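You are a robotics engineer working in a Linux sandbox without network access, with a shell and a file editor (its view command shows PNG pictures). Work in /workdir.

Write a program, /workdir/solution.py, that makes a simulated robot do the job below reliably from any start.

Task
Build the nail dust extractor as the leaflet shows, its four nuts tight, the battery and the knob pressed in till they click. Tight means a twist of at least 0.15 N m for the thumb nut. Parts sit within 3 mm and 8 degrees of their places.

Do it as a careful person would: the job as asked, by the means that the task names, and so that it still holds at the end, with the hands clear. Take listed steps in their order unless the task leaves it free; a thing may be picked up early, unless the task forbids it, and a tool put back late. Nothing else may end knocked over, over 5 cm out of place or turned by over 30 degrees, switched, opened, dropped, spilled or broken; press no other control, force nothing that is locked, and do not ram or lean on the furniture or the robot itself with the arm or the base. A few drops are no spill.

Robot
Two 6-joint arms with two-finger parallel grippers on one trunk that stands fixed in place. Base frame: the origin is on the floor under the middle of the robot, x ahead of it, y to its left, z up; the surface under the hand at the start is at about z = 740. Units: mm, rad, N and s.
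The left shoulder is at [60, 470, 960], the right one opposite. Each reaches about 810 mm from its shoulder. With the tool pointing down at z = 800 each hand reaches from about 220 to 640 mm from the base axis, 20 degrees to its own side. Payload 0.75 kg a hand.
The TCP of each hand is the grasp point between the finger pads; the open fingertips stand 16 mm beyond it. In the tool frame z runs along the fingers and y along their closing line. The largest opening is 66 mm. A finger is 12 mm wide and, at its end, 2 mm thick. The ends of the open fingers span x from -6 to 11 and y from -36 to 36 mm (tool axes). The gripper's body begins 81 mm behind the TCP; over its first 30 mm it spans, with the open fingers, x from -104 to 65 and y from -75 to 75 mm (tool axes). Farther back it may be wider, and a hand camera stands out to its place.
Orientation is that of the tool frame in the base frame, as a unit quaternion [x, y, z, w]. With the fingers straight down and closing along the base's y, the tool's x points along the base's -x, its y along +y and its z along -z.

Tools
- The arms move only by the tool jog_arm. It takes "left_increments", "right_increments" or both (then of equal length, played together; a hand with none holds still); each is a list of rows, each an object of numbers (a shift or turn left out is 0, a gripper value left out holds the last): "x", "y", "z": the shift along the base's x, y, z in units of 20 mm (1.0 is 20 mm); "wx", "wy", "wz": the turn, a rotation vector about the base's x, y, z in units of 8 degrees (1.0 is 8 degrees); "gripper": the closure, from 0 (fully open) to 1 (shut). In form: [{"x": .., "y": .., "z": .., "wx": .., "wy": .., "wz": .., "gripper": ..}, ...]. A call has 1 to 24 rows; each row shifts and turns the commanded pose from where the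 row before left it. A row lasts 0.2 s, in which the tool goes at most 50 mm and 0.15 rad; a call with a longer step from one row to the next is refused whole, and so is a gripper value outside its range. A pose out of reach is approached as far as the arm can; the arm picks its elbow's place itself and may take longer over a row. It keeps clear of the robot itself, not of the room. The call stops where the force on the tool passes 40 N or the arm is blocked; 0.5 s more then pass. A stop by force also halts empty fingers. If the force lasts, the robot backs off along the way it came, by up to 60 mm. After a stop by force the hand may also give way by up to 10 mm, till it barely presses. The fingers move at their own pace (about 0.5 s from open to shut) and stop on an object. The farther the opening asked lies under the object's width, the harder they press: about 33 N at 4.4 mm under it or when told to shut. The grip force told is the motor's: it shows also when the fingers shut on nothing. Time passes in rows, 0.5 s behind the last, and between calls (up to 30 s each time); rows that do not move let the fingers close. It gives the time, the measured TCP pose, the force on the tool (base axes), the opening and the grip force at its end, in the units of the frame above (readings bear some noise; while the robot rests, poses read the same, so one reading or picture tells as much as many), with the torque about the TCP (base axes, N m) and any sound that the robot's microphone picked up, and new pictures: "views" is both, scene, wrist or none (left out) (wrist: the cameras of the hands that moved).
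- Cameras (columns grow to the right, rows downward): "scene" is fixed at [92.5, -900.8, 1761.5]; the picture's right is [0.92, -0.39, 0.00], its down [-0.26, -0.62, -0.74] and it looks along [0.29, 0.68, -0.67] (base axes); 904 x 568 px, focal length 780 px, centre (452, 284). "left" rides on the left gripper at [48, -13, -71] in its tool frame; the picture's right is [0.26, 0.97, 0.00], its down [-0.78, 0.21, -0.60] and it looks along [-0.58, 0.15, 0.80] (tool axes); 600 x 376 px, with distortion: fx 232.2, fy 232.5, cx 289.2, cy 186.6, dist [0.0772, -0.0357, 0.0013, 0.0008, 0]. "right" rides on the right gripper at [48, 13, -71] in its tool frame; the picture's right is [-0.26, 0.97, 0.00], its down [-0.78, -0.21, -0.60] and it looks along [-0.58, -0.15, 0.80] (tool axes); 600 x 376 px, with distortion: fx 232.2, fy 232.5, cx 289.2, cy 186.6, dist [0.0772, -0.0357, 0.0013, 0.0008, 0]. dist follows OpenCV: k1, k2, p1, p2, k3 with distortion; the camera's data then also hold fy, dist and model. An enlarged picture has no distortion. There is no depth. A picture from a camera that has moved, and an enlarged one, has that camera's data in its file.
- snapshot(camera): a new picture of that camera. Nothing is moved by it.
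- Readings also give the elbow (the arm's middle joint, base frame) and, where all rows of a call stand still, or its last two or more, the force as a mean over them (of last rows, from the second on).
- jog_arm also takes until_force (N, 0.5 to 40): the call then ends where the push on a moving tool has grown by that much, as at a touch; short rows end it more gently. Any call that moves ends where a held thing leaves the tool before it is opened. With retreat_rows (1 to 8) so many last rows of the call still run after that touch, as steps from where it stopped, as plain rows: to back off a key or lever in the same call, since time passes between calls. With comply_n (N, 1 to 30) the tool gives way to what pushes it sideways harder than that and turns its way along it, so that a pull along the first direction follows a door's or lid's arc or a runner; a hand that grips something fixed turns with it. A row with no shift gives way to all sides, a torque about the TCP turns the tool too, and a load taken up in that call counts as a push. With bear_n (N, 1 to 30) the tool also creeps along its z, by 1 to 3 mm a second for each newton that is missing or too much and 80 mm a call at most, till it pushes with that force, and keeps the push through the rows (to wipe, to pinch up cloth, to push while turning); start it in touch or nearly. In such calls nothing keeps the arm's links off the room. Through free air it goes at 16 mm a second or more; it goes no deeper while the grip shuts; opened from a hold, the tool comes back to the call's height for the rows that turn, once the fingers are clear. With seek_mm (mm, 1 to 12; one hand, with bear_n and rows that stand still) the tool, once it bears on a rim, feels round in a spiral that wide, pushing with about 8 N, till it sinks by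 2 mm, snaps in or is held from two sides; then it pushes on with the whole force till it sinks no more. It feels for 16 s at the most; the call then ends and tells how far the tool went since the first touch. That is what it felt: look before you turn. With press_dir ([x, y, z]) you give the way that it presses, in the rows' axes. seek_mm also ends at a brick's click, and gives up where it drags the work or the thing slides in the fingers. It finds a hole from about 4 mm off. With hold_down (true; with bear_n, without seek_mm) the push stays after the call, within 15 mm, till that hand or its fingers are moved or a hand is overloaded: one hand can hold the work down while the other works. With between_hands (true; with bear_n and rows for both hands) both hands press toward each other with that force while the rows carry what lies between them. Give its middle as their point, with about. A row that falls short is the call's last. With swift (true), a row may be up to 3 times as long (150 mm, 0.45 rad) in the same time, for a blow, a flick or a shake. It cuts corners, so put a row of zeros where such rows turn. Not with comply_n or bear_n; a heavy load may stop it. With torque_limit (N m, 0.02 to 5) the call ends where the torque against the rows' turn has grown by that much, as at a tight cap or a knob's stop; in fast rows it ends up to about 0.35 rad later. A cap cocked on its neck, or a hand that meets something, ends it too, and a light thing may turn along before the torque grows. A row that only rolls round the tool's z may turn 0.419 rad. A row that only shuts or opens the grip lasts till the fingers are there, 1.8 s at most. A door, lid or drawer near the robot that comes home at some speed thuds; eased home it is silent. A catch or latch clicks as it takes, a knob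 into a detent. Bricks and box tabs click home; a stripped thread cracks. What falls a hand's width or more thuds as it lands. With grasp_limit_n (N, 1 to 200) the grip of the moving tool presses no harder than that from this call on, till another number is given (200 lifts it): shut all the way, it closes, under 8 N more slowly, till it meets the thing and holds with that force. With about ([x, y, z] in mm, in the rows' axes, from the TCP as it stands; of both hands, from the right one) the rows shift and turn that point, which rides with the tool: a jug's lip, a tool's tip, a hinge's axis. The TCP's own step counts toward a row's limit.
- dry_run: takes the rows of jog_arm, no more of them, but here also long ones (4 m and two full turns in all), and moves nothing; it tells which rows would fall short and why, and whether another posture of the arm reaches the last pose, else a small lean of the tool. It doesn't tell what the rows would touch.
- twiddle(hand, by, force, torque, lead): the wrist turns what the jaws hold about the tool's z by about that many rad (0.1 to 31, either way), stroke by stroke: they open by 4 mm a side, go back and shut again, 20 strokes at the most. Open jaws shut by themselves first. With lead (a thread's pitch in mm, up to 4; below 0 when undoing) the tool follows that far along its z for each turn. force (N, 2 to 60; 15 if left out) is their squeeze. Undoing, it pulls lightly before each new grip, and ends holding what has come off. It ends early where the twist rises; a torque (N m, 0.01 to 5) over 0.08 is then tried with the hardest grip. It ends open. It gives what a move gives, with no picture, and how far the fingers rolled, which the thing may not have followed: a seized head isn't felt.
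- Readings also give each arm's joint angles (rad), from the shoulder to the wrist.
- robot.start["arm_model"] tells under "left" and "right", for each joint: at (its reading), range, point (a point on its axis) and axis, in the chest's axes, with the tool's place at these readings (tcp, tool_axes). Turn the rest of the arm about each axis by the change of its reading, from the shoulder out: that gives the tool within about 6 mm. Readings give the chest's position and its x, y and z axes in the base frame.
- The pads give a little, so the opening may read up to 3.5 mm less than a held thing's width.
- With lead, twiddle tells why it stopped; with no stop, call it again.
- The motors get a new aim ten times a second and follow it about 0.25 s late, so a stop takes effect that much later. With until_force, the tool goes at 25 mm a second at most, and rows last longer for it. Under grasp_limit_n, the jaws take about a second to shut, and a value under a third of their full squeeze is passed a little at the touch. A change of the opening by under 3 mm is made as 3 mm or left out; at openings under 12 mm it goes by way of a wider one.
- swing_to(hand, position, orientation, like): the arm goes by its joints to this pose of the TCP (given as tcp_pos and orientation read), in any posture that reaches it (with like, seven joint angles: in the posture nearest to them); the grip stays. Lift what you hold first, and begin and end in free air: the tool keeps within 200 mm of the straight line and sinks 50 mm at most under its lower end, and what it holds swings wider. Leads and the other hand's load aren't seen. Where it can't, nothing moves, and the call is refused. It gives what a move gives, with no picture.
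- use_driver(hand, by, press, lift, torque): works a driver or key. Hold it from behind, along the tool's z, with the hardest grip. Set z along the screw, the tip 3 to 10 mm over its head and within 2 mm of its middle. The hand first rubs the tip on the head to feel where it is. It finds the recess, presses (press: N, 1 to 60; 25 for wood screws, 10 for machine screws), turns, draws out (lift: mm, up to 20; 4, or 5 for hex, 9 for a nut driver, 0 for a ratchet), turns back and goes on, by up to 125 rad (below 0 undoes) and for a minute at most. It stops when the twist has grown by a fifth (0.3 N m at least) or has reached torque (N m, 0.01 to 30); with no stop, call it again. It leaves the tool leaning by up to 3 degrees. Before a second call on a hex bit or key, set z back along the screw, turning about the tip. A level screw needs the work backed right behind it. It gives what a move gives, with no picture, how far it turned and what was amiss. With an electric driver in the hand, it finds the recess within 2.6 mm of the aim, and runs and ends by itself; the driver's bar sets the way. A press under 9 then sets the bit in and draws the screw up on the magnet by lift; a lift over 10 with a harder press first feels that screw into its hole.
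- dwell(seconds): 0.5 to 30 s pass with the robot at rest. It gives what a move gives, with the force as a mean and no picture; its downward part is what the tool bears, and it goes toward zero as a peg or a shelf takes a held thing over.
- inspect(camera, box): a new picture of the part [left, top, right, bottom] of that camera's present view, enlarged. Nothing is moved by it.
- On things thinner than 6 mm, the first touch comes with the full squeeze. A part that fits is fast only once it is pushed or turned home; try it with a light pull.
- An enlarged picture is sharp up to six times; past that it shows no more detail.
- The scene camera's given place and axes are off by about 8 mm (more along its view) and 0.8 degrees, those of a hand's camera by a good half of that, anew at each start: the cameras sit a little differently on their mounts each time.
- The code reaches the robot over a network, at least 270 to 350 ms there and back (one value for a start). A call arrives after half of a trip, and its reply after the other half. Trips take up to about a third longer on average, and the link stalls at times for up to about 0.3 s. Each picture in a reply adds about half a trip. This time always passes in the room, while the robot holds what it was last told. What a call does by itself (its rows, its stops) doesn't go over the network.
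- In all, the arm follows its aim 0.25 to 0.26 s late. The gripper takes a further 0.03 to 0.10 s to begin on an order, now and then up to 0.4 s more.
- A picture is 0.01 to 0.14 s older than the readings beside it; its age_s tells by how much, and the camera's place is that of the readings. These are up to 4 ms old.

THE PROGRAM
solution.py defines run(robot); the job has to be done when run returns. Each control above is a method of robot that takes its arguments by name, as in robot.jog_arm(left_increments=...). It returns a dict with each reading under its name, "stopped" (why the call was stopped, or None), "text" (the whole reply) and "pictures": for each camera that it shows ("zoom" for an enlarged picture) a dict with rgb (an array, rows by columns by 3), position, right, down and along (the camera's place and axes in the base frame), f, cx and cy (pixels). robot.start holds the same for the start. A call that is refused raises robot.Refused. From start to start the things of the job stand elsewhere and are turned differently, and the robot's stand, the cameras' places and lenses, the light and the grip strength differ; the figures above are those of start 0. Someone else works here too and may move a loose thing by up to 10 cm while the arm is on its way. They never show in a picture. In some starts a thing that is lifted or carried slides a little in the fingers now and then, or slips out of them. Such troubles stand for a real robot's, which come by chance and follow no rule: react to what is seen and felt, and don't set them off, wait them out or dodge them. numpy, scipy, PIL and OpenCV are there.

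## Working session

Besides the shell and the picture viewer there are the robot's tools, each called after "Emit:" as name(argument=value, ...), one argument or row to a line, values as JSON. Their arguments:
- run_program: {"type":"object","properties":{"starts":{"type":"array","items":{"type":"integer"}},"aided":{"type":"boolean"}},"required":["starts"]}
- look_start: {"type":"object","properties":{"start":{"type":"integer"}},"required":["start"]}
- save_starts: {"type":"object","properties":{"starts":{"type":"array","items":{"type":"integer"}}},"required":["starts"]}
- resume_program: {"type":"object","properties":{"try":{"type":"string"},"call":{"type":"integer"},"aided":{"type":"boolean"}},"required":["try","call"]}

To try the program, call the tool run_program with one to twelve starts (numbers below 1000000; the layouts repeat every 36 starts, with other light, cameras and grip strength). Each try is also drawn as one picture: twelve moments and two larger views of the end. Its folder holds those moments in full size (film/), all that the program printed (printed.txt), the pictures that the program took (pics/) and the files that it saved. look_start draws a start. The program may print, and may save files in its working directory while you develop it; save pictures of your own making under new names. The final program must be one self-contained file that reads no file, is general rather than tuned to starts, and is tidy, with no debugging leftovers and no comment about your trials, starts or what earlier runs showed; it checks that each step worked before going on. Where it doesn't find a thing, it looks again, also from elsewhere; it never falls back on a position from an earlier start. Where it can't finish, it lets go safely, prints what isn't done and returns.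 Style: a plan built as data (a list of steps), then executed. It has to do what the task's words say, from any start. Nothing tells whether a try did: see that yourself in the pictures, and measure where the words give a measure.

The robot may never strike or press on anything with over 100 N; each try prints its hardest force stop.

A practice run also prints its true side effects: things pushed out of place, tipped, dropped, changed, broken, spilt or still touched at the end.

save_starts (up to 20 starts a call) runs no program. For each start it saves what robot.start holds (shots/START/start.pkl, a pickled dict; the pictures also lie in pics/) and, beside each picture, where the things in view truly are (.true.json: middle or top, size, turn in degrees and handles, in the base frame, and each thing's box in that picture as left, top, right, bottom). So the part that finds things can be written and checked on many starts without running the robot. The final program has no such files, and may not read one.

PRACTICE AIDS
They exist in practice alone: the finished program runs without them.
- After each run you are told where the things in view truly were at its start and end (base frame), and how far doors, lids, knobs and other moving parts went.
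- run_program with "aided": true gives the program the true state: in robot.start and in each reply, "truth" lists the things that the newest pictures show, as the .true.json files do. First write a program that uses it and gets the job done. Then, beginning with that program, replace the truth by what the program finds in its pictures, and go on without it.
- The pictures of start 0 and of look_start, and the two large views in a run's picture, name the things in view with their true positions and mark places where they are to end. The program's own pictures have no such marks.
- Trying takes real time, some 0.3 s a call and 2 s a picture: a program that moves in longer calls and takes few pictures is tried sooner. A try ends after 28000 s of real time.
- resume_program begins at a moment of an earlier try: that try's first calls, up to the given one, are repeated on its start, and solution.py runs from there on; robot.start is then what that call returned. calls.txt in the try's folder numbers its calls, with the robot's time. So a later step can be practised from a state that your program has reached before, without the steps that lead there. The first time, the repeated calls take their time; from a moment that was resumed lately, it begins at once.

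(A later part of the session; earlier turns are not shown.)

View /tmp/last298.png

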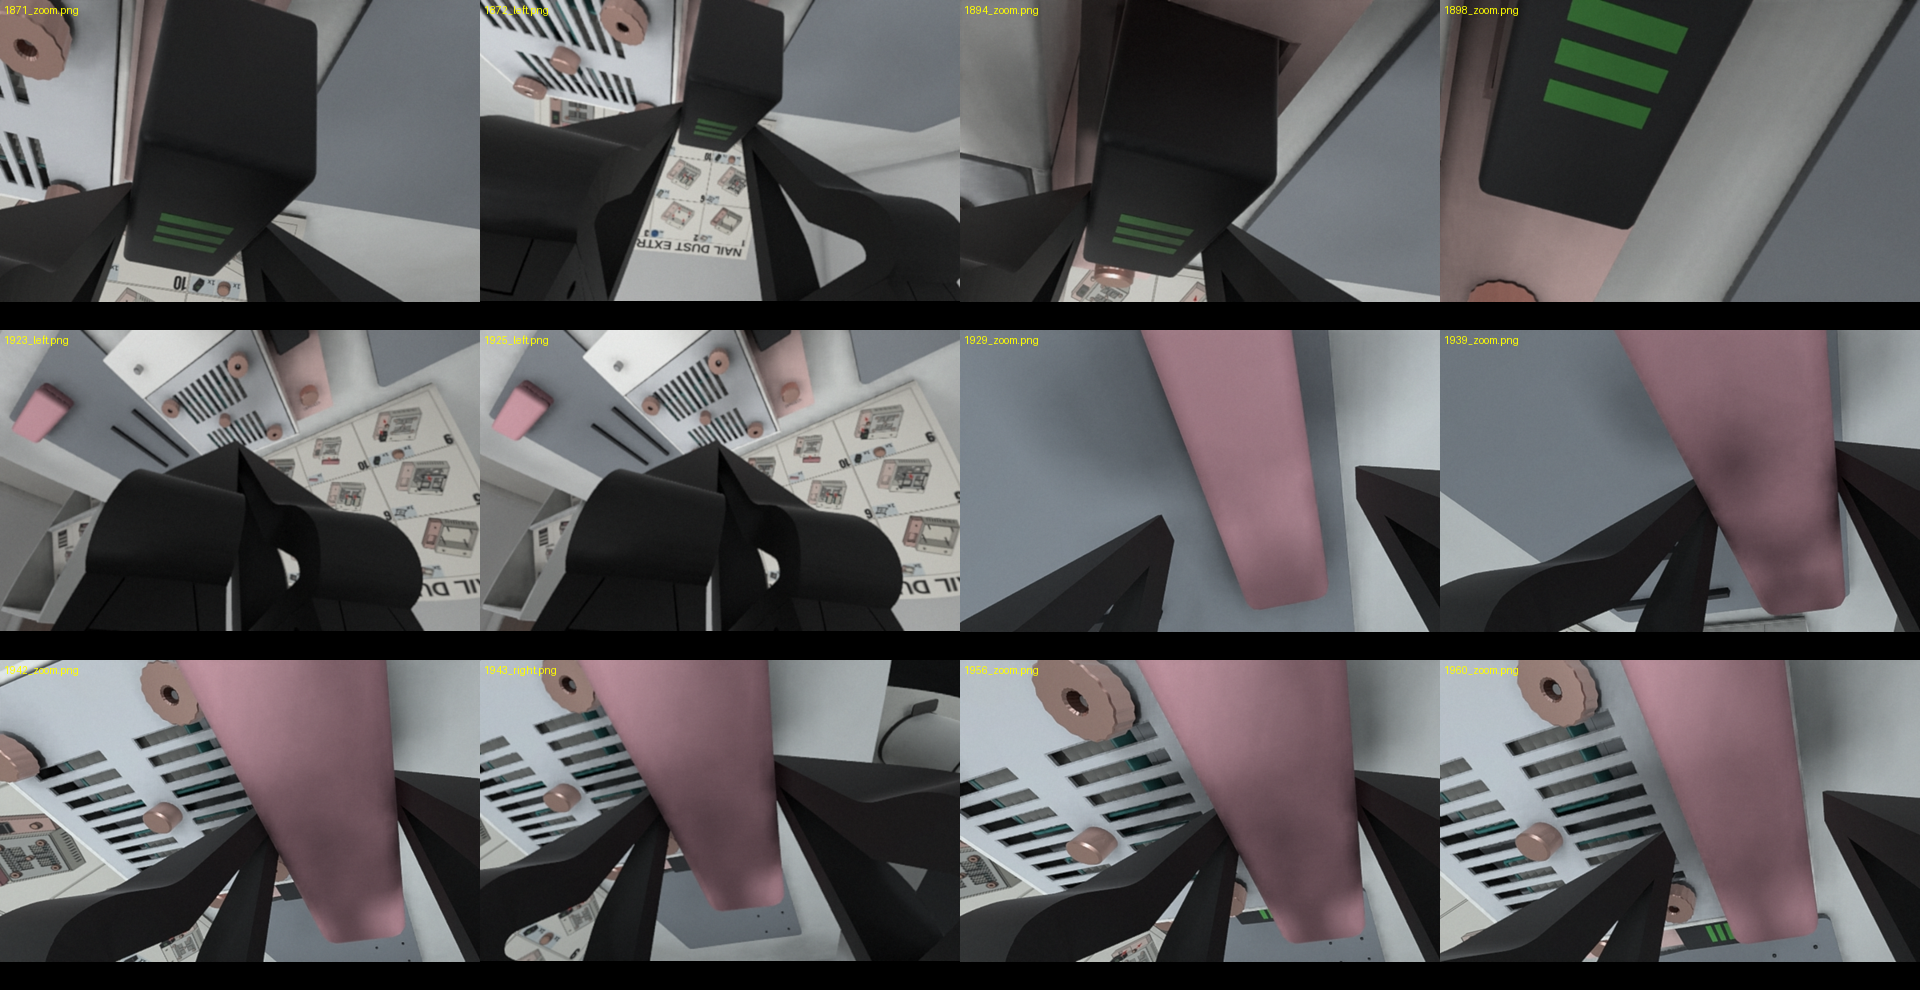

